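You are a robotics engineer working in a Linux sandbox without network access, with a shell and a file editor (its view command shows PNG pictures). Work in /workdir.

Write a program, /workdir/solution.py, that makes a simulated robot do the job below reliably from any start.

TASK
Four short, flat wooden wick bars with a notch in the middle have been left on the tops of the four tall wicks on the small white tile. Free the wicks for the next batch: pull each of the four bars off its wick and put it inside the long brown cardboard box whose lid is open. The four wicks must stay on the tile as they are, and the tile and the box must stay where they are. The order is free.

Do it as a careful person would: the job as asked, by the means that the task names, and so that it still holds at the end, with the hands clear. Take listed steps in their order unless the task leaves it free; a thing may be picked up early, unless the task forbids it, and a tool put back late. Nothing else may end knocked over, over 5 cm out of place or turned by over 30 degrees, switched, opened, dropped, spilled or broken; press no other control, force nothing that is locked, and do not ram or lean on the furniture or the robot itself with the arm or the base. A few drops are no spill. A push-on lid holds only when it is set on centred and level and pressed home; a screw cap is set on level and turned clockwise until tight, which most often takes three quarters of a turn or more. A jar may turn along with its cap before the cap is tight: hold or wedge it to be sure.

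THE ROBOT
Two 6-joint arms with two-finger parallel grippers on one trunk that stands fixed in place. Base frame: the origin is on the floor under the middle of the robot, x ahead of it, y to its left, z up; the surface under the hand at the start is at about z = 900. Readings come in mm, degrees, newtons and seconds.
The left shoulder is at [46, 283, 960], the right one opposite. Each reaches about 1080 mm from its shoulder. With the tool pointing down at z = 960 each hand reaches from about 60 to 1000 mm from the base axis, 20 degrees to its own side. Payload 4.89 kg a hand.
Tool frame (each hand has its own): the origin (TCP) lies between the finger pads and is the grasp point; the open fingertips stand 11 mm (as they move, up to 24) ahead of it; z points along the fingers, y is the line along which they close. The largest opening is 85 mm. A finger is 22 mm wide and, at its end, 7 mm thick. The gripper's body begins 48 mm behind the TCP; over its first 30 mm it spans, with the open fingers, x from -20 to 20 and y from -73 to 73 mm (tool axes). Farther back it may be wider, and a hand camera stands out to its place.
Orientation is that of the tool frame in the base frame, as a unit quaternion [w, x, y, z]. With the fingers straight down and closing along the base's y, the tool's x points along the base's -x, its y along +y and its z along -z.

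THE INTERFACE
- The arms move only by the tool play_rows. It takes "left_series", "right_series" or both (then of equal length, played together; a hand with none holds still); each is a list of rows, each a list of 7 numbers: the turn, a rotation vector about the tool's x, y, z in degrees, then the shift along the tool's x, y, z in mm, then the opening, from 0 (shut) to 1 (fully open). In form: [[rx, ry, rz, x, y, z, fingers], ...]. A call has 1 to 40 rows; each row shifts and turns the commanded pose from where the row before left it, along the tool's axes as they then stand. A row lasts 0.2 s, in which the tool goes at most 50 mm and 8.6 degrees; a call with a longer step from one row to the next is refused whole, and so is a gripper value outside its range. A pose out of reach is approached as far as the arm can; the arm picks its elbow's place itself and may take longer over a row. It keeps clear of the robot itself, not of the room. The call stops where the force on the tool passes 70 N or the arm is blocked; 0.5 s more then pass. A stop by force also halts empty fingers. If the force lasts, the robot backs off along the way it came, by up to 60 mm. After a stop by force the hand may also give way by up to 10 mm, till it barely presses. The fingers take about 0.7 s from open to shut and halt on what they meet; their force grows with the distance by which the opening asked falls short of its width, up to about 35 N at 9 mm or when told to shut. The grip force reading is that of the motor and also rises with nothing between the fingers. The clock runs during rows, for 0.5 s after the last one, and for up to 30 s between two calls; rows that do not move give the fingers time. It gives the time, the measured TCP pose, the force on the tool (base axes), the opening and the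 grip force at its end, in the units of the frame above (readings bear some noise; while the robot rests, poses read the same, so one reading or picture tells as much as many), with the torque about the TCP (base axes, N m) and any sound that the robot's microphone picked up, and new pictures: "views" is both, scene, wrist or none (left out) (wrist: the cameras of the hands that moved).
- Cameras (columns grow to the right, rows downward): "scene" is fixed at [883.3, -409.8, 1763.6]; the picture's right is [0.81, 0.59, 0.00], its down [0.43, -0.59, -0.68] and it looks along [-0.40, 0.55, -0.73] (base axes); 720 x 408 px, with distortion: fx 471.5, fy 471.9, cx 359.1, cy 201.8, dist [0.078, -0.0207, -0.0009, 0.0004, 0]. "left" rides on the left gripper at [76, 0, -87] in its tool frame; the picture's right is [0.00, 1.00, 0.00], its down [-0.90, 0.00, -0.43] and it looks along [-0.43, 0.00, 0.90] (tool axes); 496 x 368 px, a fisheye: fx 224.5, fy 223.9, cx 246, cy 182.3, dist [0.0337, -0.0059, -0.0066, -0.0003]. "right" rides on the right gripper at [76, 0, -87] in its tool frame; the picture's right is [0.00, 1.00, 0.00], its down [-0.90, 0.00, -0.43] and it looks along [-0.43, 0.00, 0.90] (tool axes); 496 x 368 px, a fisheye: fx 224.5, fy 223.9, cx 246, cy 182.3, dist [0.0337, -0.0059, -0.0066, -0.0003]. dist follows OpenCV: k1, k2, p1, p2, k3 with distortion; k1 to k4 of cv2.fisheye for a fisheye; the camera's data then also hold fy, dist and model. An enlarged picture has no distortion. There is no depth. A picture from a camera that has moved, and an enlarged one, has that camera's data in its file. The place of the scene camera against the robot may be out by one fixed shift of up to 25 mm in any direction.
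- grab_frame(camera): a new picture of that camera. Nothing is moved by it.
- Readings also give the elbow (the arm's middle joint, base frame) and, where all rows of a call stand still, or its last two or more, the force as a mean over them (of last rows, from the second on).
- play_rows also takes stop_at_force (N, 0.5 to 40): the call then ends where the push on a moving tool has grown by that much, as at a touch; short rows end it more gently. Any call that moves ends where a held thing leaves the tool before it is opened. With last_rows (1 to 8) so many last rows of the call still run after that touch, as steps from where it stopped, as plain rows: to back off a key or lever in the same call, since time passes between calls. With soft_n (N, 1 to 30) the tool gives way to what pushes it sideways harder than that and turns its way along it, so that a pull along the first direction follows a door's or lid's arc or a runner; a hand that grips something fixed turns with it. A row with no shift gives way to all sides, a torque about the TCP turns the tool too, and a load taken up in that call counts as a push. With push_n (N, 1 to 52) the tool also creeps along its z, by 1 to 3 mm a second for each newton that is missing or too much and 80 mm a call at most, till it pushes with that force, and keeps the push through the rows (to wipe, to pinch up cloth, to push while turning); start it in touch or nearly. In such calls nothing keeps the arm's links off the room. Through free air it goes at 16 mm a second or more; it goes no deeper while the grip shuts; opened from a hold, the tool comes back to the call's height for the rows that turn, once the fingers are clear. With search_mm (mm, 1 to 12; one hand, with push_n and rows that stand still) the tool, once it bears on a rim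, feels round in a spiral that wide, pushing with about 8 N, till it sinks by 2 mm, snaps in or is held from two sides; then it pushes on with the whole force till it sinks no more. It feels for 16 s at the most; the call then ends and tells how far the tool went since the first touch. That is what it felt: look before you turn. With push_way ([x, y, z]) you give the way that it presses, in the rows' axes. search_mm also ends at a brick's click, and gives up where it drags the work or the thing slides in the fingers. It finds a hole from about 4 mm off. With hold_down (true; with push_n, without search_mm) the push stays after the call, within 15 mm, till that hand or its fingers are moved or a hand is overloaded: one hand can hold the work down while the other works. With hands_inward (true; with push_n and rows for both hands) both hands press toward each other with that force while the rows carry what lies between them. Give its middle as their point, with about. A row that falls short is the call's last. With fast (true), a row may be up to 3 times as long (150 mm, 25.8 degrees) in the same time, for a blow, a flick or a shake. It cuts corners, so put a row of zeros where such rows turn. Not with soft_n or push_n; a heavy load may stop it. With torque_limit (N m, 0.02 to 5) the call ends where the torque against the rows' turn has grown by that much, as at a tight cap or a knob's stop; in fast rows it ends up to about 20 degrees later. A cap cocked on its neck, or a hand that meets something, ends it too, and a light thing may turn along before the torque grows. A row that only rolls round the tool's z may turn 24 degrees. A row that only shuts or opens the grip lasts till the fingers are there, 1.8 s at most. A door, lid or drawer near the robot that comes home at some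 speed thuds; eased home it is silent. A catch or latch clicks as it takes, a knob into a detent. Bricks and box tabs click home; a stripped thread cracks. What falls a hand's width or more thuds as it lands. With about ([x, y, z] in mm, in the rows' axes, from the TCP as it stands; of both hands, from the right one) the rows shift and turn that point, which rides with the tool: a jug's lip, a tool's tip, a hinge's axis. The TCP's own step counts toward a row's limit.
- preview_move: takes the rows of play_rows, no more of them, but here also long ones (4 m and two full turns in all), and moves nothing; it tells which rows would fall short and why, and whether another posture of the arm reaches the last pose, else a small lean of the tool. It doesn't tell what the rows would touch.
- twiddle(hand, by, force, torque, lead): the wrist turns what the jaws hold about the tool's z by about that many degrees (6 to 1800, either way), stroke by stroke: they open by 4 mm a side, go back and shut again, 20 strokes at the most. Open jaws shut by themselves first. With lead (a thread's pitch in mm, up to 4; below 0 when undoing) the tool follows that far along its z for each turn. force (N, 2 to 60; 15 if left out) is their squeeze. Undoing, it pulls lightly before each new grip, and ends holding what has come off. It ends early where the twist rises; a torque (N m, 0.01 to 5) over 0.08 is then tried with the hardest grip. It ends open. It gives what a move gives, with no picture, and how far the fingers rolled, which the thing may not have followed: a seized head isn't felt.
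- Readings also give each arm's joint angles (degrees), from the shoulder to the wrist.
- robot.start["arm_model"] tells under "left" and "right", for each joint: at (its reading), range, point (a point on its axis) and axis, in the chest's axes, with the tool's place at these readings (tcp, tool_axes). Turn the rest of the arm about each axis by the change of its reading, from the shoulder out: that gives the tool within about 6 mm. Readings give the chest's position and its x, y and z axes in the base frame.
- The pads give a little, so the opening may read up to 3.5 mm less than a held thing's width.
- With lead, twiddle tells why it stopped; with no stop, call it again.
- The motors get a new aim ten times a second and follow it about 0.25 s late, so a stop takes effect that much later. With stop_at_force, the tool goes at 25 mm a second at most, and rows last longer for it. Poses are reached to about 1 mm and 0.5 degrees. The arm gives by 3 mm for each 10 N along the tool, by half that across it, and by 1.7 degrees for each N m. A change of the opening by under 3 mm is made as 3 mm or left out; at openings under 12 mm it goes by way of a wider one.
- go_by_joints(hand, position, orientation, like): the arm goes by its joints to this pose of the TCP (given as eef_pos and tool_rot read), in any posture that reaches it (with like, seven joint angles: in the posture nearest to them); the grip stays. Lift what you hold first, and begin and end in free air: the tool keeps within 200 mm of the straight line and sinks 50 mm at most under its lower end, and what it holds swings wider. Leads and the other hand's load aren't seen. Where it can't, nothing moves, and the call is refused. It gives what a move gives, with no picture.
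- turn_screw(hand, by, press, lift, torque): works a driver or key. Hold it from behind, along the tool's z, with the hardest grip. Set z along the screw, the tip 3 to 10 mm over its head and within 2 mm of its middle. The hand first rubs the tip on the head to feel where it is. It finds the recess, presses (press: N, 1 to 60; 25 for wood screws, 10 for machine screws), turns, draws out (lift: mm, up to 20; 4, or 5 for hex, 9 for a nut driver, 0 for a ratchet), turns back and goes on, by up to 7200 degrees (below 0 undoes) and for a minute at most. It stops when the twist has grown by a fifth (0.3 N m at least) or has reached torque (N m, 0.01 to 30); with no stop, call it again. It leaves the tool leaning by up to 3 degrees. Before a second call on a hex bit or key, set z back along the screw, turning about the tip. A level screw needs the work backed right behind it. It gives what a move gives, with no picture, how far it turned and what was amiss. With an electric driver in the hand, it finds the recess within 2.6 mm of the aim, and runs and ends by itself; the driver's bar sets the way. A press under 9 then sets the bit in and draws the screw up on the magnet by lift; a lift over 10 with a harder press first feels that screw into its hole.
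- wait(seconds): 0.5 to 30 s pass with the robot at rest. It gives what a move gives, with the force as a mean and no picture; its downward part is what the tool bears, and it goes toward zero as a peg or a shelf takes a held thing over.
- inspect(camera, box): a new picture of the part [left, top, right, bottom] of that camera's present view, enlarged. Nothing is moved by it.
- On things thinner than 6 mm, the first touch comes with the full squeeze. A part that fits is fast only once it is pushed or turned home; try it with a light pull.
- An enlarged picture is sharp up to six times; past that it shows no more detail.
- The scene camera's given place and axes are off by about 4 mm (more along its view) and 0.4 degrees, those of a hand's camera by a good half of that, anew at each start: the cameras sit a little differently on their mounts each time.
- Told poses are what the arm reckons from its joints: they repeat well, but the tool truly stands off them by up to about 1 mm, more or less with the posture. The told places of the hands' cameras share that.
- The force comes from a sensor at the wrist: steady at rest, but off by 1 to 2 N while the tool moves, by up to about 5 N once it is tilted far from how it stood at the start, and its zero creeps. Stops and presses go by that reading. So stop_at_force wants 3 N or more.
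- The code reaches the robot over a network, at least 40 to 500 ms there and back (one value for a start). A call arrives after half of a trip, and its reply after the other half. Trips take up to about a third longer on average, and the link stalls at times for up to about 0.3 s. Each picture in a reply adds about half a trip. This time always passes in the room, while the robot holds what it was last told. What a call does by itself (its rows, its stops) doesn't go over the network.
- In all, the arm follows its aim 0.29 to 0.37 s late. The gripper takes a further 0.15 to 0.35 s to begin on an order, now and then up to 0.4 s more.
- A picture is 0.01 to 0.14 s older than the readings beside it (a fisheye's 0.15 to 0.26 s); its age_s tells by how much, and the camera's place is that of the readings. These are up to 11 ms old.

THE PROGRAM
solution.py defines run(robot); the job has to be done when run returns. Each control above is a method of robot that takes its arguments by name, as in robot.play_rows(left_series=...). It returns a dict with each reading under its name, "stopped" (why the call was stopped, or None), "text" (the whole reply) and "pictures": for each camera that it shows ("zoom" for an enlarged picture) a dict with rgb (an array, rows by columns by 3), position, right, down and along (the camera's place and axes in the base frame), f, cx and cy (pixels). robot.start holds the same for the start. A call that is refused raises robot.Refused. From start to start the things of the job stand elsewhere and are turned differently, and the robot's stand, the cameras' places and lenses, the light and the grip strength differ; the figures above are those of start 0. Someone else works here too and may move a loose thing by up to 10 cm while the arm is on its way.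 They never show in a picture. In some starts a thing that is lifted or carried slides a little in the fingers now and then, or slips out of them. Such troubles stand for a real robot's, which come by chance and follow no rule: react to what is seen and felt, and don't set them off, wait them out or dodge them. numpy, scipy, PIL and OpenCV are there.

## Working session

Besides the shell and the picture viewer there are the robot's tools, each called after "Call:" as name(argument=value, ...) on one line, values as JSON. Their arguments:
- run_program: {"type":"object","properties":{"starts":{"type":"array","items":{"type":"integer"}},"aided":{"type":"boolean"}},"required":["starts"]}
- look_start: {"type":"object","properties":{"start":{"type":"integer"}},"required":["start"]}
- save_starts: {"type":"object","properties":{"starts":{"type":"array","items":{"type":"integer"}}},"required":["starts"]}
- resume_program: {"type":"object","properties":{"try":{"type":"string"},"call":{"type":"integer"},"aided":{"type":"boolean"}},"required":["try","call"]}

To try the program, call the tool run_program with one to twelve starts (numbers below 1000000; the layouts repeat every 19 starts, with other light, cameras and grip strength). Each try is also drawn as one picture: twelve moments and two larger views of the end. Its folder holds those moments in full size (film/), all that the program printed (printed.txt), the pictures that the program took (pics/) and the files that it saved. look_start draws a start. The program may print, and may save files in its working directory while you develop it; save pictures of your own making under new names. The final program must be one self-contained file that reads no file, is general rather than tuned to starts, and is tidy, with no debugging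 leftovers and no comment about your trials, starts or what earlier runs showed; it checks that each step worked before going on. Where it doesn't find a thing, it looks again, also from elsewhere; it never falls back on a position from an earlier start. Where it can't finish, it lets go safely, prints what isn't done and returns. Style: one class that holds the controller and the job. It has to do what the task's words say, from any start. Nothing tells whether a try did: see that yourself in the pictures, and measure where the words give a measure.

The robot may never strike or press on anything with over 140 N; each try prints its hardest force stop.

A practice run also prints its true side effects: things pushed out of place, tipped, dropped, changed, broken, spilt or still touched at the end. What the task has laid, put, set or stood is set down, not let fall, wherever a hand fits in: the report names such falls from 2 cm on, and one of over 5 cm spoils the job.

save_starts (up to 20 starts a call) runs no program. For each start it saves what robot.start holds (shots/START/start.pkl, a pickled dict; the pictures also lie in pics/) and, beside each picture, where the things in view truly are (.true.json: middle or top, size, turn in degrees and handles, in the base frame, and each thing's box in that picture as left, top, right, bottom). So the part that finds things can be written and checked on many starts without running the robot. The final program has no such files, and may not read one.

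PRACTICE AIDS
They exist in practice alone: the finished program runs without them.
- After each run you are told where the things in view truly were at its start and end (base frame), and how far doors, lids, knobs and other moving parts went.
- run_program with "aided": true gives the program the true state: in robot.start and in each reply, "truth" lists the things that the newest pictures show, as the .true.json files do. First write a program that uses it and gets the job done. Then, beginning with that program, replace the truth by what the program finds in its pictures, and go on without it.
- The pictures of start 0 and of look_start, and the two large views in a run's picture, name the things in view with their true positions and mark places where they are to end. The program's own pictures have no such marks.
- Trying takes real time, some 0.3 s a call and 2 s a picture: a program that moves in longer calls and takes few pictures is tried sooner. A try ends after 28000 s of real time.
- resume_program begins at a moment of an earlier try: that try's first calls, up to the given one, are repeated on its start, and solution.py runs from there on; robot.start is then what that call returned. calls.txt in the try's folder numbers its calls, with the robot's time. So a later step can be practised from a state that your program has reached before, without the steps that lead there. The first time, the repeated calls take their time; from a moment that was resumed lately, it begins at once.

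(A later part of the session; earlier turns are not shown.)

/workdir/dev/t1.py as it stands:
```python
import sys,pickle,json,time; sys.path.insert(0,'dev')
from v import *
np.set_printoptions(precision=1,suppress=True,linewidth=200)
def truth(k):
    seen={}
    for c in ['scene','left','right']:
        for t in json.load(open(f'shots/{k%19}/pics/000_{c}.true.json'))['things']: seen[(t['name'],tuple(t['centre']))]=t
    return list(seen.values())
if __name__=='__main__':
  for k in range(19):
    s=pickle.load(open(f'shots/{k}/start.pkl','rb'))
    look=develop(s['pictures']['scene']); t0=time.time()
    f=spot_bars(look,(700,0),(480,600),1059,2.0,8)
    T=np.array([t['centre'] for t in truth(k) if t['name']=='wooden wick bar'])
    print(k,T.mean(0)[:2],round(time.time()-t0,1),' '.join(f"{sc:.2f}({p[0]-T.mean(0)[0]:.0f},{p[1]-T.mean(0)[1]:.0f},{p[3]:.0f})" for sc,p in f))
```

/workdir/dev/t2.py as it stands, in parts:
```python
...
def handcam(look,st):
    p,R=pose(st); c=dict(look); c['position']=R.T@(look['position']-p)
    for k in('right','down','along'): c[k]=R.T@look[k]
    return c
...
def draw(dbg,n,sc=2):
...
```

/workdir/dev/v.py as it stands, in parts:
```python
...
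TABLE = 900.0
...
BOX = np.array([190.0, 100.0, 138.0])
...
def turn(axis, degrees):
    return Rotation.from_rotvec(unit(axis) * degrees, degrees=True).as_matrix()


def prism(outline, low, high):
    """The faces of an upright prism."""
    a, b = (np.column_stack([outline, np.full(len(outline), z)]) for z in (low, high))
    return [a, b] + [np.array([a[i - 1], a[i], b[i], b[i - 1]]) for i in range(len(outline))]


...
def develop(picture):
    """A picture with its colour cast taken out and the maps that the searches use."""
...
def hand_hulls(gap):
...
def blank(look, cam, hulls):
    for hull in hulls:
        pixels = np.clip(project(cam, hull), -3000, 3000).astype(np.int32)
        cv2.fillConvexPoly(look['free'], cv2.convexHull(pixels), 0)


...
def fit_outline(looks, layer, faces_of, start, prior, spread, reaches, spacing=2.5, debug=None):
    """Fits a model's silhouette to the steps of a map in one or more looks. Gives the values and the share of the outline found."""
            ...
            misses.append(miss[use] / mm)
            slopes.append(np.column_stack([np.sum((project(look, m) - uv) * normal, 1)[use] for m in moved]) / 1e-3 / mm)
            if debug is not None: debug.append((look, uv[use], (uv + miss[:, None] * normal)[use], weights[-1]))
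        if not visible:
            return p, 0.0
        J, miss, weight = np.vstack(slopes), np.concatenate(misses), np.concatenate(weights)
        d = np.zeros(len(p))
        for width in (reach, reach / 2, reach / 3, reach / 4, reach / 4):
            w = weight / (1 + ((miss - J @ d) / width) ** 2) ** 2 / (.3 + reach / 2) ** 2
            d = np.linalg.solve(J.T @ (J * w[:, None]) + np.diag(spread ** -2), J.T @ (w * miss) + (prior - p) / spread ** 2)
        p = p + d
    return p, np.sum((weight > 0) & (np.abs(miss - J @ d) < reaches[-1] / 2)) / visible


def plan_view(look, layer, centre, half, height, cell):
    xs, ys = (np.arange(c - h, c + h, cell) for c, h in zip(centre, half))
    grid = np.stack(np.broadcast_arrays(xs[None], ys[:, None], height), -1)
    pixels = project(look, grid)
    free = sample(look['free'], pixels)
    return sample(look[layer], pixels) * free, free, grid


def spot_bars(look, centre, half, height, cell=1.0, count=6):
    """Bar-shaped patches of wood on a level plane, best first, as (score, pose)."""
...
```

View /tmp/m.png

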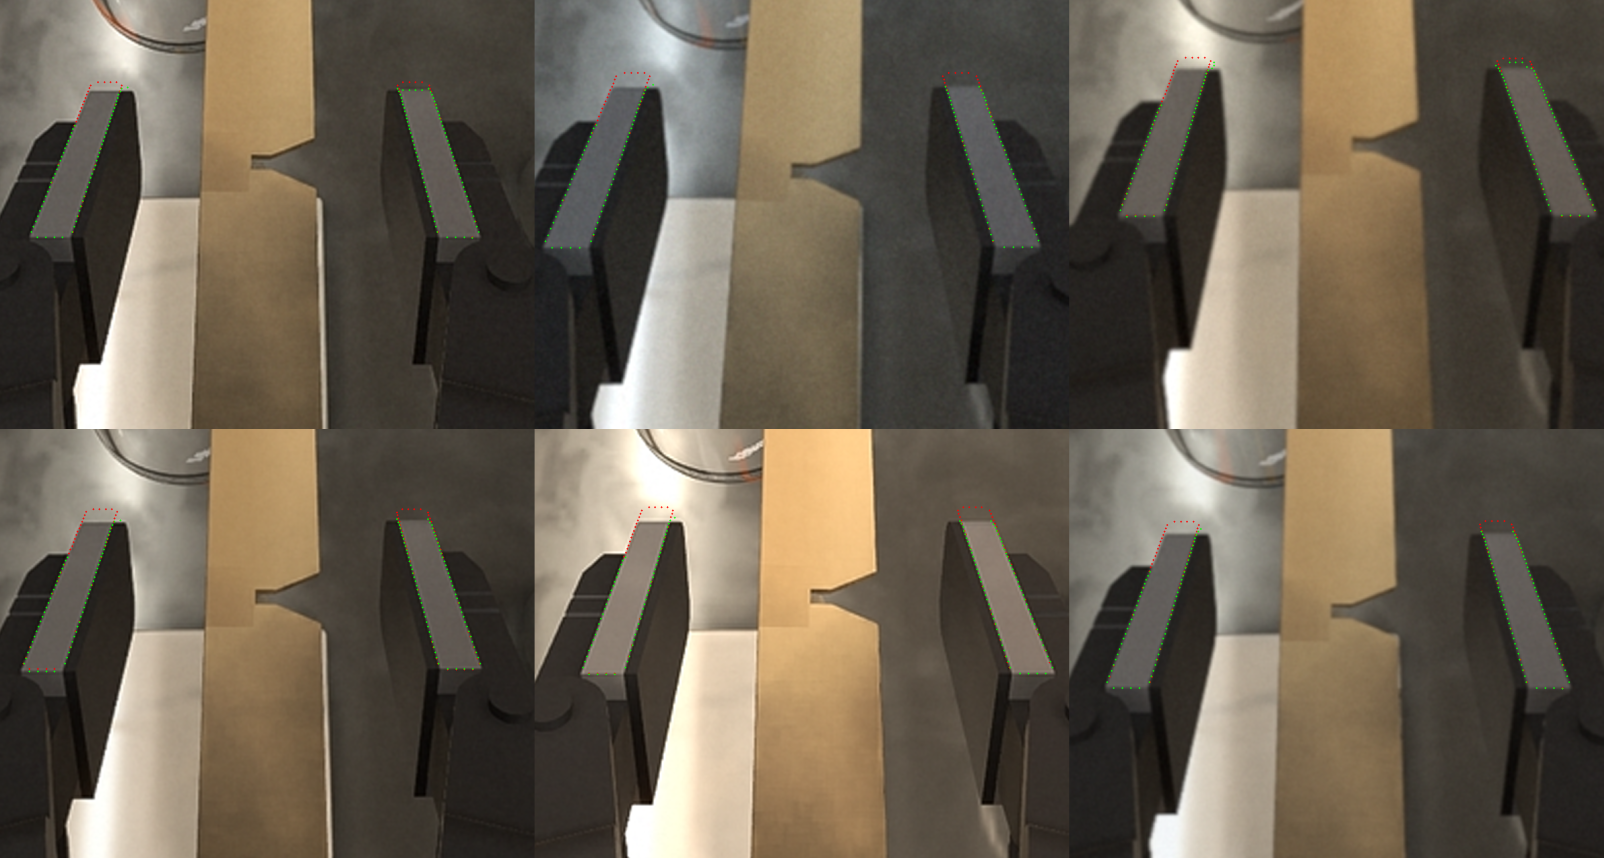

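```bash
cd /workdir; cat > /tmp/a.py <<'E'
import sys; sys.path.insert(0,'dev')
from t2 import *
for k in (1,6,11):
    d=pickle.load(open(f'runs/010_start{k}/data.pkl','rb'))
    for x in d['meta'][1:]:
        print(k,x['tag'],list(x['pic']['position']),list(x['pic']['right']),x['state']['left_eef_pos'],x['state']['left_tool_rot'],x['pic']['age_s'])
print(d['meta'][-1]['state']['text'])
E
python3 /tmp/a.py; cat runs/010_start1/pics/028_zoom.json
```

```text
1 survey [np.float64(305.5), np.float64(39.1), np.float64(1387.3)] [np.float64(0.0002), np.float64(1.0), np.float64(0.0001)] [381.6, 40.0, 1299.8] [0.001, 0.0, 1.0, 0.0] 0.188
1 box [np.float64(256.5), np.float64(-62.4), np.float64(1277.5)] [np.float64(0.0001), np.float64(1.0), np.float64(-0.0001)] [332.3, -61.2, 1189.8] [0.001, 0.0, 1.0, 0.0] 0.182
1 over [np.float64(806.4), np.float64(108.1), np.float64(1253.6)] [np.float64(-0.9406), np.float64(-0.3394), np.float64(0.0044)] [806.9, 107.2, 1137.4] [0.207, 0.765, -0.536, 0.291] 0.183
1 pads [np.float64(806.4), np.float64(108.1), np.float64(1253.6)] [np.float64(-0.9406), np.float64(-0.3394), np.float64(0.0044)] [806.8, 107.2, 1137.5] [0.207, 0.765, -0.536, 0.291] 0.182
1 A [np.float64(770.1), np.float64(36.4), np.float64(1232.7)] [np.float64(-1.0), np.float64(-0.0019), np.float64(0.0013)] [769.9, 25.0, 1117.4] [0.283, 0.649, -0.647, 0.283] 0.169
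1 B [np.float64(807.9), np.float64(8.5), np.float64(1207.9)] [np.float64(-1.0), np.float64(0.0012), np.float64(0.0047)] [807.6, -2.4, 1092.5] [0.284, 0.649, -0.648, 0.28] 0.18
1 C [np.float64(809.9), np.float64(-17.8), np.float64(1181.8)] [np.float64(-1.0), np.float64(0.0006), np.float64(0.0047)] [809.6, -29.0, 1066.4] [0.284, 0.649, -0.648, 0.28] 0.167
6 survey [np.float64(303.2), np.float64(39.4), np.float64(1387.2)] [np.float64(-0.0003), np.float64(1.0), np.float64(-0.0)] [379.7, 40.0, 1299.7] [0.0, 0.0, 1.0, 0.0] 0.206
6 box [np.float64(344.6), np.float64(33.8), np.float64(1277.8)] [np.float64(-0.0001), np.float64(1.0), np.float64(0.0003)] [420.9, 34.3, 1190.3] [0.0, 0.0, 1.0, 0.0] 0.211
6 over [np.float64(906.4), np.float64(159.1), np.float64(1254.3)] [np.float64(-0.9409), np.float64(-0.3389), np.float64(0.0003)] [907.5, 157.7, 1138.4] [0.207, 0.764, -0.537, 0.294] 0.204
6 pads [np.float64(906.4), np.float64(159.1), np.float64(1254.2)] [np.float64(-0.9409), np.float64(-0.3389), np.float64(0.0004)] [907.6, 157.7, 1138.4] [0.207, 0.764, -0.537, 0.294] 0.214
6 A [np.float64(867.3), np.float64(85.5), np.float64(1233.6)] [np.float64(-0.9992), np.float64(-0.0389), np.float64(0.0038)] [867.8, 73.9, 1118.3] [0.277, 0.662, -0.635, 0.286] 0.206
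6 B [np.float64(907.2), np.float64(58.5), np.float64(1206.4)] [np.float64(-0.9995), np.float64(-0.0306), np.float64(-0.0058)] [908.9, 47.0, 1091.0] [0.275, 0.658, -0.639, 0.288] 0.207
6 C [np.float64(908.9), np.float64(31.6), np.float64(1182.3)] [np.float64(-0.9992), np.float64(-0.0393), np.float64(0.0038)] [909.7, 20.1, 1067.0] [0.277, 0.662, -0.635, 0.286] 0.195
11 survey [np.float64(303.6), np.float64(40.2), np.float64(1387.7)] [np.float64(0.0002), np.float64(1.0), np.float64(-0.0)] [379.7, 40.8, 1300.4] [0.0, 0.001, 1.0, 0.0] 0.171
11 box [np.float64(410.8), np.float64(119.4), np.float64(1276.9)] [np.float64(0.0001), np.float64(1.0), np.float64(0.0001)] [486.8, 120.0, 1189.7] [0.0, 0.001, 1.0, 0.0] 0.185
11 over [np.float64(907.3), np.float64(310.6), np.float64(1255.9)] [np.float64(-0.9389), np.float64(-0.3442), np.float64(0.0017)] [906.7, 309.7, 1139.7] [0.207, 0.765, -0.534, 0.294] 0.184
11 pads [np.float64(907.3), np.float64(310.6), np.float64(1255.9)] [np.float64(-0.9389), np.float64(-0.3441), np.float64(0.0018)] [906.7, 309.7, 1139.7] [0.207, 0.765, -0.534, 0.294] 0.178
11 A [np.float64(871.0), np.float64(235.5), np.float64(1233.6)] [np.float64(-1.0), np.float64(-0.0064), np.float64(-0.004)] [870.4, 225.7, 1117.9] [0.278, 0.651, -0.648, 0.282] 0.183
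11 B [np.float64(910.2), np.float64(206.4), np.float64(1206.3)] [np.float64(-1.0), np.float64(0.0024), np.float64(-0.0001)] [909.4, 195.7, 1090.4] [-0.283, -0.648, 0.649, -0.282] 0.162
11 C [np.float64(911.2), np.float64(181.1), np.float64(1182.3)] [np.float64(-1.0), np.float64(0.0019), np.float64(-0.0001)] [910.4, 170.4, 1066.6] [-0.283, -0.647, 0.649, -0.282] 0.166
clock: 32.3
left_eef_pos: [910.4, 170.4, 1066.6]
left_tool_rot: [-0.283, -0.647, 0.649, -0.282]
left_force: [1.5, -1.2, 0.3]
left_mean force: [1.23, -1.01, 0.09]
left_torque: [0.23, 0.11, -0.17]
left_finger_gap: 41.9
left_gripper_force: 0.0
left_joint angles: [-4.2, 56.5, 0.0, 26.8, 78.7, 43.1, 83.6]
left_elbow: [413.9, 439.0, 1194.0]
right_eef_pos: [329.9, -479.9, 1330.8]
right_tool_rot: [0.001, 0.0, 1.0, 0.001]
right_force: [-0.3, 0.4, 0.6]
right_mean force: [-0.19, 0.38, 0.63]
right_torque: [-0.09, -0.04, 0.0]
right_finger_gap: 85.1
right_gripper_force: 0.1
right_joint angles: [-41.6, -24.8, 0.0, 79.4, 54.6, 89.9, -41.6]
right_elbow: [-69.0, -295.9, 1346.1]
chest position: [0.2, -0.0, 960.1]
chest axes: [[1.0, 0.0, 0.0], [0.0, 1.0, 0.0], [0.0, 0.0, 1.0]]
{"position": [809.9, -17.8, 1181.8], "right": [-1.0, 0.0006, 0.0047], "down": [-0.0012, 0.9305, -0.3664], "along": [-0.0047, -0.3664, -0.9305], "f": 397.9, "cx": 247.8, "cy": 152.8, "age_s": 0.167}
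```

```bash
cd /workdir; cat > dev/t3.py <<'E'
import sys; sys.path.insert(0,'dev')
from t2 import *
def strips(gap):
    t=tip(gap); q=np.array([[11,gap/2+1.6,t-37.5],[11,gap/2+6.7,t-37.5],[11,gap/2+6.7,t-3],[11,gap/2+1.6,t-3]])
    return [q,q*[1,-1,1]]
def axes(c): return np.column_stack([c['right'],c['down'],c['along']])
def prep(d):
    m={x['tag']:x for x in d['meta']}
    c0=handcam(develop(d['start']['pictures']['left']),d['start']); mount={k:c0[k] for k in('position','right','down','along')}
    c=develop(m['pads']['pic']); c.update(mount)
    off,q=fit_outline([c],'light',lambda p:[f-p for f in strips(85)],np.zeros(3),np.zeros(3),[4,4,4],(4,3,2,1,.6),1.0)
    L={}
    for tag in m:
        if tag=='scene': continue
        l=develop(m[tag]['pic']); R=axes(l)@axes(mount).T
        l['tool']=(l['position']-R@mount['position'],R); l['position']=l['position']+R@off
        blank(l,l,[h@R.T+l['tool'][0] for h in hand_hulls(m[tag]['state']['left_finger_gap'])])
        L[tag]=l
    return L,off,q
if __name__=='__main__':
  ims=[]
  for k in (1,6,11,13,16,17):
    d=pickle.load(open(f'runs/010_start{k}/data.pkl','rb')); L,off,q=prep(d)
    T=np.array([t['centre'] for t in truth(k) if t['name']=='wooden wick bar'])
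    print('==',k,off,round(q,2))
    f=spot_bars(L['over'],T.mean(0)[:2]+[15,-12],(130,180),1059.5); dbg=[]
    S=[10,10,3,10,6,3]
    for sc,p in f:
        t=T[np.argmin(np.linalg.norm(T-p[:3],axis=1))]; t0=time.time()
        pr=p.copy(); pr[2]=1058
        p1,q1=fit_outline([L['over']],'warm',bar_faces,p,pr,S,(5,3,2,1.2),debug=dbg)
        print(round(sc,2),t,p-[*t,0,0,0],'->',p1-[*t,0,0,0],round(q1,2),round(time.time()-t0,2))
        if np.linalg.norm(t-T[np.argmin(T@[1,.3,0])])<1: first=p1; im=draw(dbg,1,1)
    for tags in (['over','A'],['A'],['B'],['C'],['over','A','B','C']):
        dbg=[];t=T[np.argmin(T@[1,.3,0])]
        p1,q1=fit_outline([L[x] for x in tags],'warm',bar_faces,first,pr*0+[*first[:2],1058,first[3],0,0],S,(4,2,1,.7),debug=dbg)
        tp,R=L['C']['tool']
        print('   ',tags,p1-[*t,0,0,0],round(q1,2),'in tool',np.round(R.T@(p1[:3]-tp),2).tolist())
    if k in (1,6,16): ims.append(np.hstack(im+draw(dbg,3,1)))
  cv2.imwrite('/tmp/m.png',np.vstack(ims))
E
python3 dev/t3.py
```

```text
== 1 [ 1.6  3.2 -1.7] 0.94
0.87 [ 865.   69. 1058.] [-2.8 -1.2  1.5  0.   0.   0. ] -> [-0.8 -1.7 -0.7 -1.   0.6  0.3] 0.84 0.01
0.8 [ 871.  -26. 1058.] [ -2.8  -1.2   1.5 357.    0.    0. ] -> [ -1.1  -2.5  -0.6 358.7   2.    0.3] 0.88 0.01
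0.8 [ 815.   67. 1058.] [-1.8 -2.2  1.5  0.   0.   0. ] -> [-0.8 -1.9  0.1  0.1  1.9 -0. ] 0.97 0.01
0.79 [ 810.  -39. 1058.] [-3.8 -1.2  1.5  0.   0.   0. ] -> [-1.3 -1.8  0.3  0.2  3.6 -0. ] 0.9 0.01
0.32 [ 865.   69. 1058.] [88.2 57.8  1.5 36.   0.   0. ] -> [92.4 61.1  0.3 37.3 -0.3  0. ] 0.12 0.01
    ['over', 'A'] [-1.3 -1.1  0.1 -0.   3.9 -0.1] 0.84 in tool [0.64, -0.25, 13.05]
    ['A'] [-1.2 -1.2 -0.4 -0.1  3.5 -0.1] 0.95 in tool [0.38, -0.39, 13.45]
    ['B'] [-1.5 -1.2  0.5  0.1  4.  -0.1] 0.94 in tool [1.04, -0.06, 12.87]
    ['C'] [-1.4 -1.   0.1  0.1  3.5 -0.1] 0.97 in tool [0.58, -0.19, 12.99]
    ['over', 'A', 'B', 'C'] [-1.5 -1.3  0.5  0.1  4.3 -0.3] 0.9 in tool [1.01, -0.13, 12.92]
== 6 [-3.9  2.1  5. ] 0.91
0.86 [ 965.  119. 1058.] [ -2.8  -0.2   1.5 357.    0.    0. ] -> [ -0.6  -0.4  -0.6 358.9   0.1   0.3] 0.84 0.01
0.81 [ 910.   11. 1058.] [-2.8  0.8  1.5  0.   0.   0. ] -> [-1.   0.5  0.6  0.2  3.3  0. ] 0.92 0.01
0.8 [ 971.   24. 1058.] [ -2.8  -0.2   1.5 357.    0.    0. ] -> [ -0.6  -1.5  -0.8 358.9   2.2   0.4] 0.92 0.01
0.7 [ 915.  117. 1058.] [-0.8 -0.2  1.5  3.   0.   0. ] -> [-0.6 -0.6 -0.3  0.3  2.5 -0. ] 0.97 0.01
0.33 [ 965.  119. 1058.] [88.2 53.8  1.5 33.   0.   0. ] -> [87.4 53.2 -0.1 33.   0.  -0. ] 0.14 0.01
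0.3 [ 971.   24. 1058.] [ 84.2 -75.2   1.5 216.    0.    0. ] -> [ 83.6 -75.9   0.  217.1  -0.    0. ] 0.13 0.01
    ['over', 'A'] [-1.   0.2  0.2  0.1  3.8  0.1] 0.8 in tool [-0.26, -0.07, 12.18]
    ['A'] [-0.9 -0.  -0.4  0.   3.6  0. ] 0.94 in tool [-0.51, -0.22, 12.76]
    ['B'] [-1.3 -0.   0.2  0.2  3.7 -0. ] 0.92 in tool [-0.12, 0.24, 12.33]
    ['C'] [-1.5 -0.1 -0.1  0.3  3.6 -0. ] 0.95 in tool [-0.24, 0.41, 12.51]
    ['over', 'A', 'B', 'C'] [-1.4  0.6  1.1  0.2  4.1 -0.4] 0.78 in tool [0.16, 0.26, 11.28]
== 11 [-4.1 -1.2  0.1] 0.94
0.87 [ 965.  269. 1058.] [  0.2  -2.2   1.5 357.    0.    0. ] -> [  1.3  -2.5  -0.4 358.8  -0.1   0.3] 0.86 0.01
0.84 [ 915.  267. 1058.] [ 0.2 -2.2  1.5  0.   0.   0. ] -> [ 1.3 -2.4 -0.3  0.2  2.1  0. ] 0.96 0.01
0.81 [ 971.  174. 1058.] [  0.2  -2.2   1.5 357.    0.    0. ] -> [  1.4  -3.8  -0.5 358.5   1.1   0.2] 0.87 0.01
0.8 [ 910.  161. 1058.] [-0.8 -2.2  1.5  0.   0.   0. ] -> [ 1.  -2.8  0.   0.2  3.3 -0. ] 0.71 0.01
0.33 [ 965.  269. 1058.] [91.2 64.8  1.5 36.   0.   0. ] -> [95.2 64.6  0.3 36.9 -0.2  0. ] 0.1 0.01
    ['over', 'A'] [ 0.4 -2.2  0.1  0.1  3.5  0.1] 0.65 in tool [0.36, 0.19, 13.73]
    ['A'] [ 0.6 -2.1 -0.5 -0.1  2.8  0.1] 0.92 in tool [-0.15, 0.03, 14.06]
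    ['B'] [-0.1 -1.7  1.1  0.2  3.7  0.1] 0.92 in tool [0.68, 0.74, 12.7]
    ['C'] [-0.2 -1.2  0.5  0.3  2.5  0.1] 0.95 in tool [-0.05, 0.87, 12.69]
    ['over', 'A', 'B', 'C'] [-0.1 -1.1  1.9  0.2  3.9 -0.4] 0.66 in tool [0.93, 0.74, 11.75]
== 13 [ 1.   2.  -1.1] 0.9
0.87 [ 865.   69. 1058.] [-1.8  1.8  1.5  0.   0.   0. ] -> [-0.2  1.2 -0.5 -0.7  0.3  0.3] 0.85 0.01
0.83 [ 810.  -39. 1058.] [-1.8  2.8  1.5  0.   0.   0. ] -> [0.  2.8 0.4 0.5 2.8 0. ] 0.87 0.01
0.82 [ 815.   67. 1058.] [-0.8  0.8  1.5  0.   0.   0. ] -> [-0.1  0.8 -0.1  0.4  1.5 -0. ] 0.94 0.01
0.82 [ 871.  -26. 1058.] [-1.8  2.8  1.5  0.   0.   0. ] -> [ 0.1  0.8 -0.6 -0.8  2.2  0.3] 0.86 0.01
0.31 [ 865.   69. 1058.] [90.2 64.8  1.5 33.   0.   0. ] -> [93.7 65.7  0.2 33.7 -0.2  0. ] 0.15 0.01
    ['over', 'A'] [-0.3  0.8 -1.   0.3  3.7  0. ] 0.66 in tool [-0.58, 0.14, 13.13]
    ['A'] [-0.4  2.  -0.5  0.   2.7  0. ] 0.94 in tool [-0.96, 0.28, 11.91]
    ['B'] [-0.4  0.9  0.3  0.5  4.2 -0.1] 0.93 in tool [0.31, 0.3, 12.23]
    ['C'] [-1.   0.8 -0.3  0.4  3.2 -0. ] 0.96 in tool [-0.05, 0.88, 12.64]
    ['over', 'A', 'B', 'C'] [-0.5  0.8 -0.2  0.4  4.1  0.2] 0.54 in tool [0.02, 0.35, 12.59]
== 16 [ 0.6 -1.6  1.2] 0.91
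0.9 [ 815.  167. 1058.] [0.2 0.8 1.5 0.  0.  0. ] -> [1.6 0.6 0.5 0.1 2.  0.1] 0.97 0.01
0.88 [ 865.  169. 1058.] [  0.2   0.8   1.5 357.    0.    0. ] -> [  1.8   0.7  -0.4 358.9   1.1   0.1] 0.89 0.01
0.83 [ 810.   61. 1058.] [-0.8  0.8  1.5  0.   0.   0. ] -> [ 1.   0.4  0.4  0.2  3.8 -0. ] 0.97 0.01
0.82 [ 871.   74. 1058.] [  0.2   0.8   1.5 357.    0.    0. ] -> [  1.6  -0.9  -0.5 358.4   1.5   0.3] 0.86 0.01
    ['over', 'A'] [ 1.1  0.5  1.6  0.   3.8 -0.3] 0.92 in tool [1.1, -0.04, 11.24]
    ['A'] [ 1.4  0.   0.4 -0.3  3.  -0.2] 0.92 in tool [0.54, -0.38, 12.41]
    ['B'] [0.8 0.3 1.5 0.1 4.1 0. ] 0.94 in tool [1.13, 0.26, 11.47]
    ['C'] [ 0.6 -0.   1.2  0.2  3.9 -0. ] 0.97 in tool [1.16, 0.4, 11.88]
    ['over', 'A', 'B', 'C'] [ 0.8  0.7  2.4  0.1  4.2 -0.7] 0.9 in tool [1.58, 0.26, 10.56]
== 17 [3.  1.  0.7] 0.92
0.87 [ 965.  169. 1058.] [  0.2  -1.2   1.5 357.    0.    0. ] -> [  1.3  -0.6  -0.6 358.8   0.8   0.2] 0.88 0.01
0.81 [ 971.   74. 1058.] [ -0.8  -1.2   1.5 357.    0.    0. ] -> [  1.   -2.1  -0.6 358.7   2.1   0.3] 0.89 0.01
0.81 [ 910.   61. 1058.] [-1.8 -0.2  1.5  0.   0.   0. ] -> [ 0.4 -1.3  0.2  0.2  3.4  0. ] 0.93 0.01
0.79 [ 915.  167. 1058.] [ 0.2 -1.2  1.5  0.   0.   0. ] -> [ 1.  -0.7  0.2  0.1  1.9  0. ] 0.96 0.01
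0.33 [ 965.  169. 1058.] [92.2 59.8  1.5 33.   0.   0. ] -> [96.4 62.2  0.3 34.1 -0.3  0. ] 0.1 0.01
    ['over', 'A'] [ 0.5 -0.8  0.1 -0.2  3.4 -0.1] 0.72 in tool [-0.29, -0.42, 13.38]
    ['A'] [ 0.5 -0.6 -0.  -0.3  3.1 -0.1] 0.97 in tool [-0.52, -0.47, 13.38]
    ['B'] [-0.  -0.6  0.8  0.   3.4  0.1] 0.88 in tool [0.07, 0.09, 12.79]
    ['C'] [ 0.  -0.1  1.1  0.1  3.2 -0.1] 0.96 in tool [0.02, 0.01, 12.25]
    ['over', 'A', 'B', 'C'] [ 0.  -0.4  1.6  0.1  4.2 -0.6] 0.8 in tool [0.47, 0.01, 12.11]
```

View /tmp/m.png

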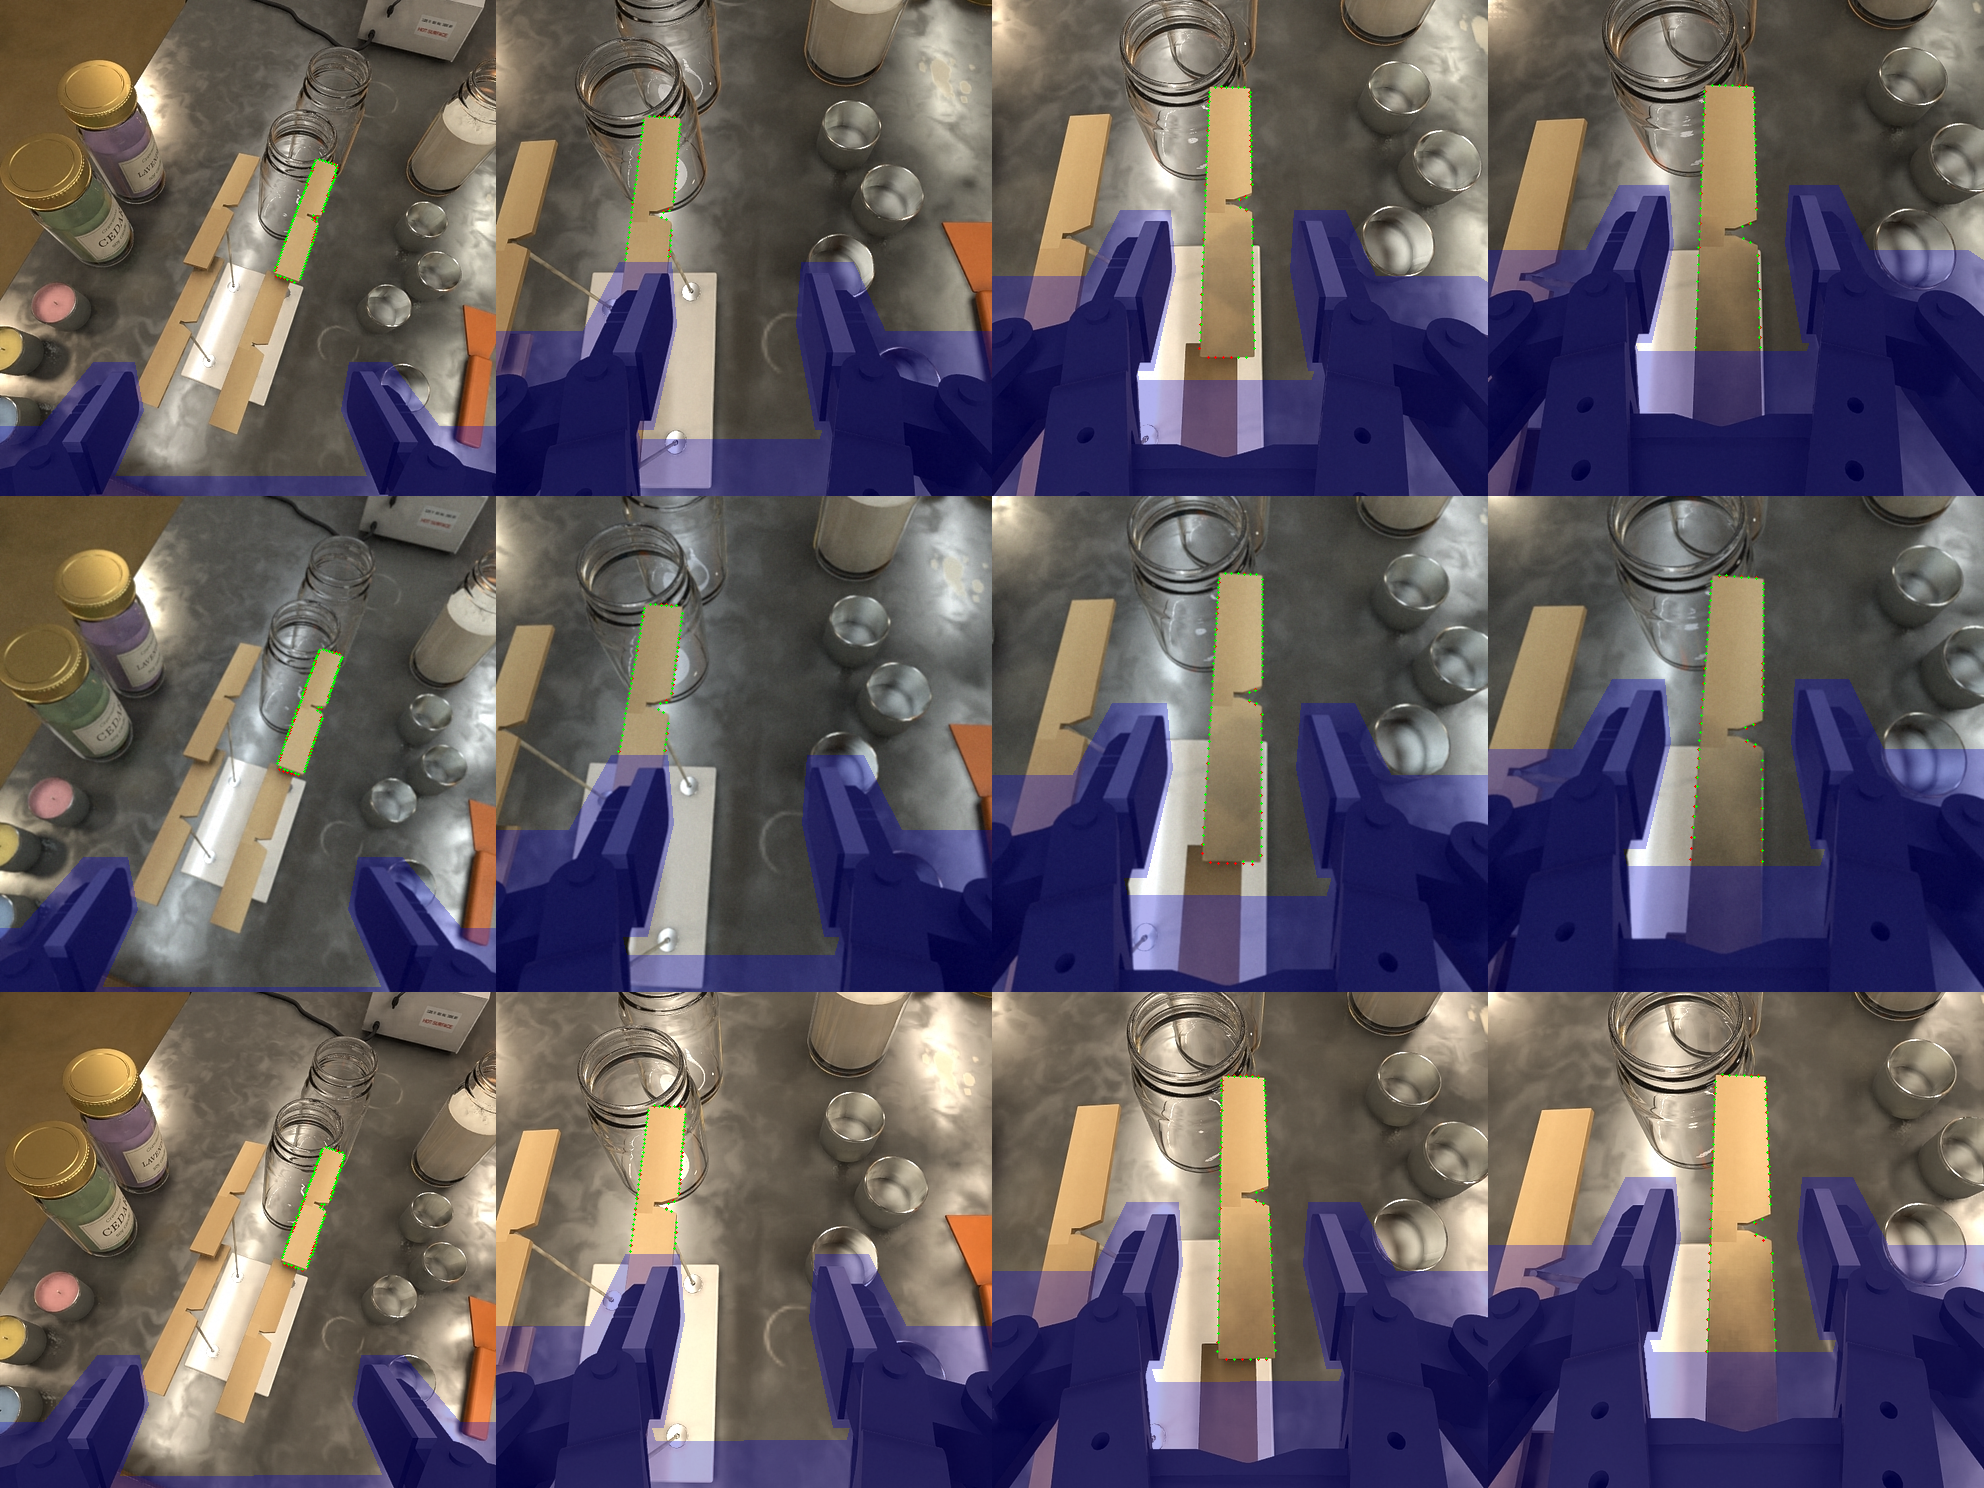

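```bash
cd /workdir; python3 - <<'E'
s=open('dev/v.py').read()
s=s.replace("/ (.3 + reach / 2) ** 2","/ (.1 + reach / 5) ** 2")
s+='''

def box_faces(p):
    """The box with its open lid and the lid's flap; p is the middle of its foot, its heading and the lid's angle."""
    length, width, height = BOX / [2, 2, 1]
    faces = prism(np.array([[1, 1], [-1, 1], [-1, -1], [1, -1]]) * [length, width], 0, height)
    swing, hinge = turn(X, -p[4]), np.array([0, width, height])
    edge = swing @ [0, -2 * width, 0]
    for a, b in ((0 * Z, edge), (edge, edge + swing @ [0, 0, -18])):
        faces.append(hinge + np.array([a + length * X, b + length * X, b - length * X, a - length * X]))
    R = turn(Z, p[3])
    return [f @ R.T + p[:3] for f in faces]


def spot_box(look, centre, half, count=4):
    """Patches of cardboard with the silhouette of the open box, best first, as (score, pose)."""
    cell, tile, rim, level = 5.0, 24, 60, TABLE + BOX[2]
    card, free, grid = plan_view(look, 'card', centre, np.add(half, cell * (rim + tile)), level, cell)
    eye, found = look['position'], []
    for row in range(rim + tile // 2, len(card) - rim - tile, tile):
        for column in range(rim + tile // 2, card.shape[1] - rim - tile, tile):
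            window = np.s_[row - rim:row + rim + tile + 1, column - rim:column + rim + tile + 1]
            middle = grid[row + tile // 2, column + tile // 2]
            if card[row:row + tile, column:column + tile].max() < .5:
                continue
            for heading in range(0, 360, 10):
                body = np.zeros((2 * rim + 1, 2 * rim + 1), np.float32)
                for face in box_faces([*middle[:2], TABLE, heading, 125]):
                    flat = eye + (face - eye) * (level - eye[2]) / np.minimum(face[:, 2:] - eye[2], -20)
                    cv2.fillConvexPoly(body, np.round((flat - middle)[:, :2] / cell + rim).astype(np.int32), 1)
                ring = cv2.dilate(body, np.ones((9, 9))) - body
                within, around = (cv2.matchTemplate(card[window], m, cv2.TM_CCORR) / np.maximum(
                    cv2.matchTemplate(free[window], m, cv2.TM_CCORR), .6 * m.sum() + 1) for m in (body, ring))
                score = within - around
                i, j = np.unravel_index(np.argmax(score), score.shape)
                found.append((score[i, j], np.array([*grid[row + i, column + j, :2], TABLE, heading, 125])))
    best = []
    for score, pose in sorted(found, key=lambda f: -f[0]):
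        if len(best) < count and all(np.linalg.norm(pose[:2] - p[:2]) > 80 or np.cos(np.radians(pose[3] - p[3])) < .8 for _, p in best):
            best.append((score, pose))
    return best
'''
open('dev/v.py','w').write(s)
E
cat > dev/t4.py <<'E'
import sys; sys.path.insert(0,'dev')
from t3 import *
def tbox(k):
    T=truth(k); b=[t for t in T if t['name']=='two-jar gift box'][0]; piv=np.array([t for t in T if t['name']=='two-jar gift box lid'][0]['pivot'])
    yaw=b['yaw']
    if (turn(Z,yaw)@Y)@(piv-b['centre'])<0: yaw+=180
    return np.array([*b['centre'][:2],900,yaw,125])
def err(p,t):
    e=p-t; e[3]=(e[3]+180)%360-180; return e
if __name__=='__main__':
  for k in range(19):
    s=pickle.load(open(f'shots/{k}/start.pkl','rb')); t=tbox(k)
    look=develop(s['pictures']['scene']); t0=time.time()
    f=spot_box(look,(600,0),(450,550))
    print(k,t[[0,1,3]],round(time.time()-t0,1),' '.join(f"{sc:.2f}{err(p,t)[[0,1,3]].round().astype(int)}" for sc,p in f))
  ims=[]
  for k in (1,6,11,13,16,17):
    d=pickle.load(open(f'runs/010_start{k}/data.pkl','rb')); L,off,q=prep(d); t=tbox(k)
    for tag in ('survey','box'):
        t0=time.time(); f=spot_box(L[tag],t[:2]+[20,-30],(120,120) if tag=='box' else (300,400))
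        print(k,tag,round(time.time()-t0,1),' '.join(f"{sc:.2f}{err(p,t)[[0,1,3]].round().astype(int)}" for sc,p in f))
    for i,(sc,p) in enumerate(f[:2]):
        dbg=[]; p1,q=fit_outline([L['box']],'card',box_faces,p,p,[30,30,2,15,5],(20,12,6,4,3),6,dbg)
        print('    ',err(p1,t),round(q,2))
        if i==0: ims+=draw(dbg,1,1)
  cv2.imwrite('/tmp/m.png',np.vstack([np.hstack(ims[:3]),np.hstack(ims[3:])]))
E
python3 dev/t4.py
```

```text
0 [303.  25. -88.] 4.5 0.88[-3  0 -2] 0.72[ 32 -70  68] 0.68[  2  -5 -42] 0.59[ 52 -65 108]
1 [ 333.  -61. -156.] 5.0 0.87[-33  -4  -4] 0.59[557 366  56] 0.54[-73 -19  66] 0.52[  62   -9 -104]
2 [371. -59. 153.] 5.1 0.84[-1  4 -3] 0.67[ -1   4 177] 0.58[ 34  -1 -43] 0.55[  49  -16 -123]
3 [ 458. -225.  -69.] 4.8 0.78[-3  0 -1] 0.60[ -8 -45  39] 0.59[-23   5 -41] 0.55[ 12   5 179]
4 [ 370. -100.   79.] 3.5 0.73[-15   5   1] 0.61[-70 -35 -89] 0.59[-20  90  81] 0.59[ -40   10 -179]
5 [289.  73. 176.] 4.1 0.84[-9 17  4] 0.67[ -9  12 174] 0.61[ 41  27 -36] 0.58[  46    7 -116]
6 [421.  34. 138.] 5.4 0.86[-26   6   2] 0.67[ -21    6 -178] 0.56[ -26  -59 -108] 0.55[ -6   1 -38]
7 [ 363.  -84. -173.] 3.9 0.89[-18  24   3] 0.65[-33  19  43] 0.64[ 32 -16 -87] 0.57[  37  -46 -127]
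8 [ 321. -110.  180.] 4.2 0.82[-1  0  0] 0.68[   9    5 -180] 0.60[ -6 -20 140] 0.57[ 14 -20 -40]
9 [ 328.  -66. -148.] 3.8 0.81[  2 -29  -2] 0.65[  2 -34 178] 0.63[-18 -94  98] 0.60[ 27  -9 -42]
10 [337.  51. 139.] 4.1 0.86[-7  9  1] 0.68[  -7    9 -179] 0.58[ -37  -71 -109] 0.56[ 48 -11 -99]
11 [487. 120.  87.] 5.2 0.84[-12  -5   3] 0.68[  -7  -15 -177] 0.65[-157   10 -177] 0.60[-37 -15 -37]
12 [399. -46.  66.] 4.1 0.75[-4 21  4] 0.67[  -4   16 -176] 0.61[-94  71  24] 0.56[ -4  36 144]
13 [329. -23. -78.] 4.5 0.88[-14  18  -2] 0.67[ 16  13 -42] 0.65[ 51 -37  78] 0.57[11 13 38]
14 [321. -97. -93.] 4.0 0.88[ 4 -3 -7] 0.70[ 49 -63  83] 0.64[ 14   2 -47] 0.61[24  2 33]
15 [360. -44.  51.] 4.7 0.76[ 5 -1 -1] 0.62[-65  -6 -91] 0.62[35 44 59] 0.62[   5   -1 -171]
16 [ 358.   -5. -119.] 4.3 0.90[12  0 -1] 0.59[  62   15 -101] 0.59[  7  35 -41] 0.58[  32  -15 -171]
17 [408. -91. 118.] 6.3 0.69[-28 -14   2] 0.65[ -28  -14 -178] 0.56[ 87 561  62] 0.55[-28  -9 142]
18 [ 382.    2. -174.] 3.8 0.89[-22  18   4] 0.63[ 28  38 -46] 0.59[  23  -12 -106] 0.55[-52  43  44]
1 survey 3.2 0.81[  0 -10   6] 0.61[ 70 -35 -84] 0.60[  15  -30 -174] 0.55[  0 -40  96]
1 box 1.1 0.77[ 0 15 -4] 0.62[-30 -90 106] 0.62[ 45 -30 -94] 0.54[-45 -20  36]
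     [ 0.5  0.5  0.9  0.3 -0.3] 0.82
     [-29.4 -80.3  -0.  104.3   0. ] 0.07
6 survey 3.0 0.85[ 0 -5  2] 0.65[ -45  -55 -178] 0.63[-70   0 102] 0.59[  -5  -50 -108]
6 box 0.9 0.78[-5  0  2] 0.61[-115  -40  132] 0.60[-10 -55 -98] 0.59[ -55  -75 -178]
     [-0.3 -1.  -0.1 -0.1 -0.1] 0.73
     [-105.2  -46.    -0.1  132.2   -3.7] 0.33
11 survey 3.0 0.75[ -5 -10  -7] 0.70[ 10 -40 -77] 0.61[-55  20 163] 0.60[20 15 33]
11 box 0.9 0.78[-5  5  3] 0.61[-40 -55 -77] 0.55[ -55  -45 -117] 0.52[ -85  -10 -167]
     [-2.1 -0.4 -0.3  0.3 -1.4] 0.85
     [-44.5 -52.8  -0.1 -78.1   0.7] 0.14
13 survey 2.7 0.86[ 5  0 -2] 0.76[ 35  60 -92] 0.61[ 50 -10  98] 0.59[ 60  10 178]
13 box 0.9 0.87[ 0  5 -2] 0.61[ 45 -35  88] 0.59[ 55  10 178] 0.57[ 80  10 -12]
     [-0.3 -0.4  0.6  0.4  0.7] 0.97
     [ 52.3 -33.1   0.9  90.8   5. ] 0.5
16 survey 2.4 0.83[10 -5 -1] 0.67[ 40 -55  99] 0.67[  70  -10 -111] 0.62[ 35 -20 179]
16 box 0.7 0.80[ 0  5 -1] 0.64[ 15 -60  89] 0.62[ 60  20 -91] 0.58[ 55 -30 179]
     [ 1.5 -0.4  0.8  0.  -0.3] 0.82
     [ 18.9 -61.9   0.3  89.8   0.4] 0.4
17 survey 2.6 0.68[5 5 2] 0.61[-90  30 112] 0.57[ -85  -15 -178] 0.51[-85  50  62]
17 box 0.9 0.75[0 0 2] 0.64[-65  30  82] 0.62[-10 -65 -68] 0.57[ -70  -55 -168]
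     [ 0.8  0.1 -0.6  0.1  0.5] 0.66
     [-61.5  30.1  -0.8  80.9  -1.5] 0.14
```

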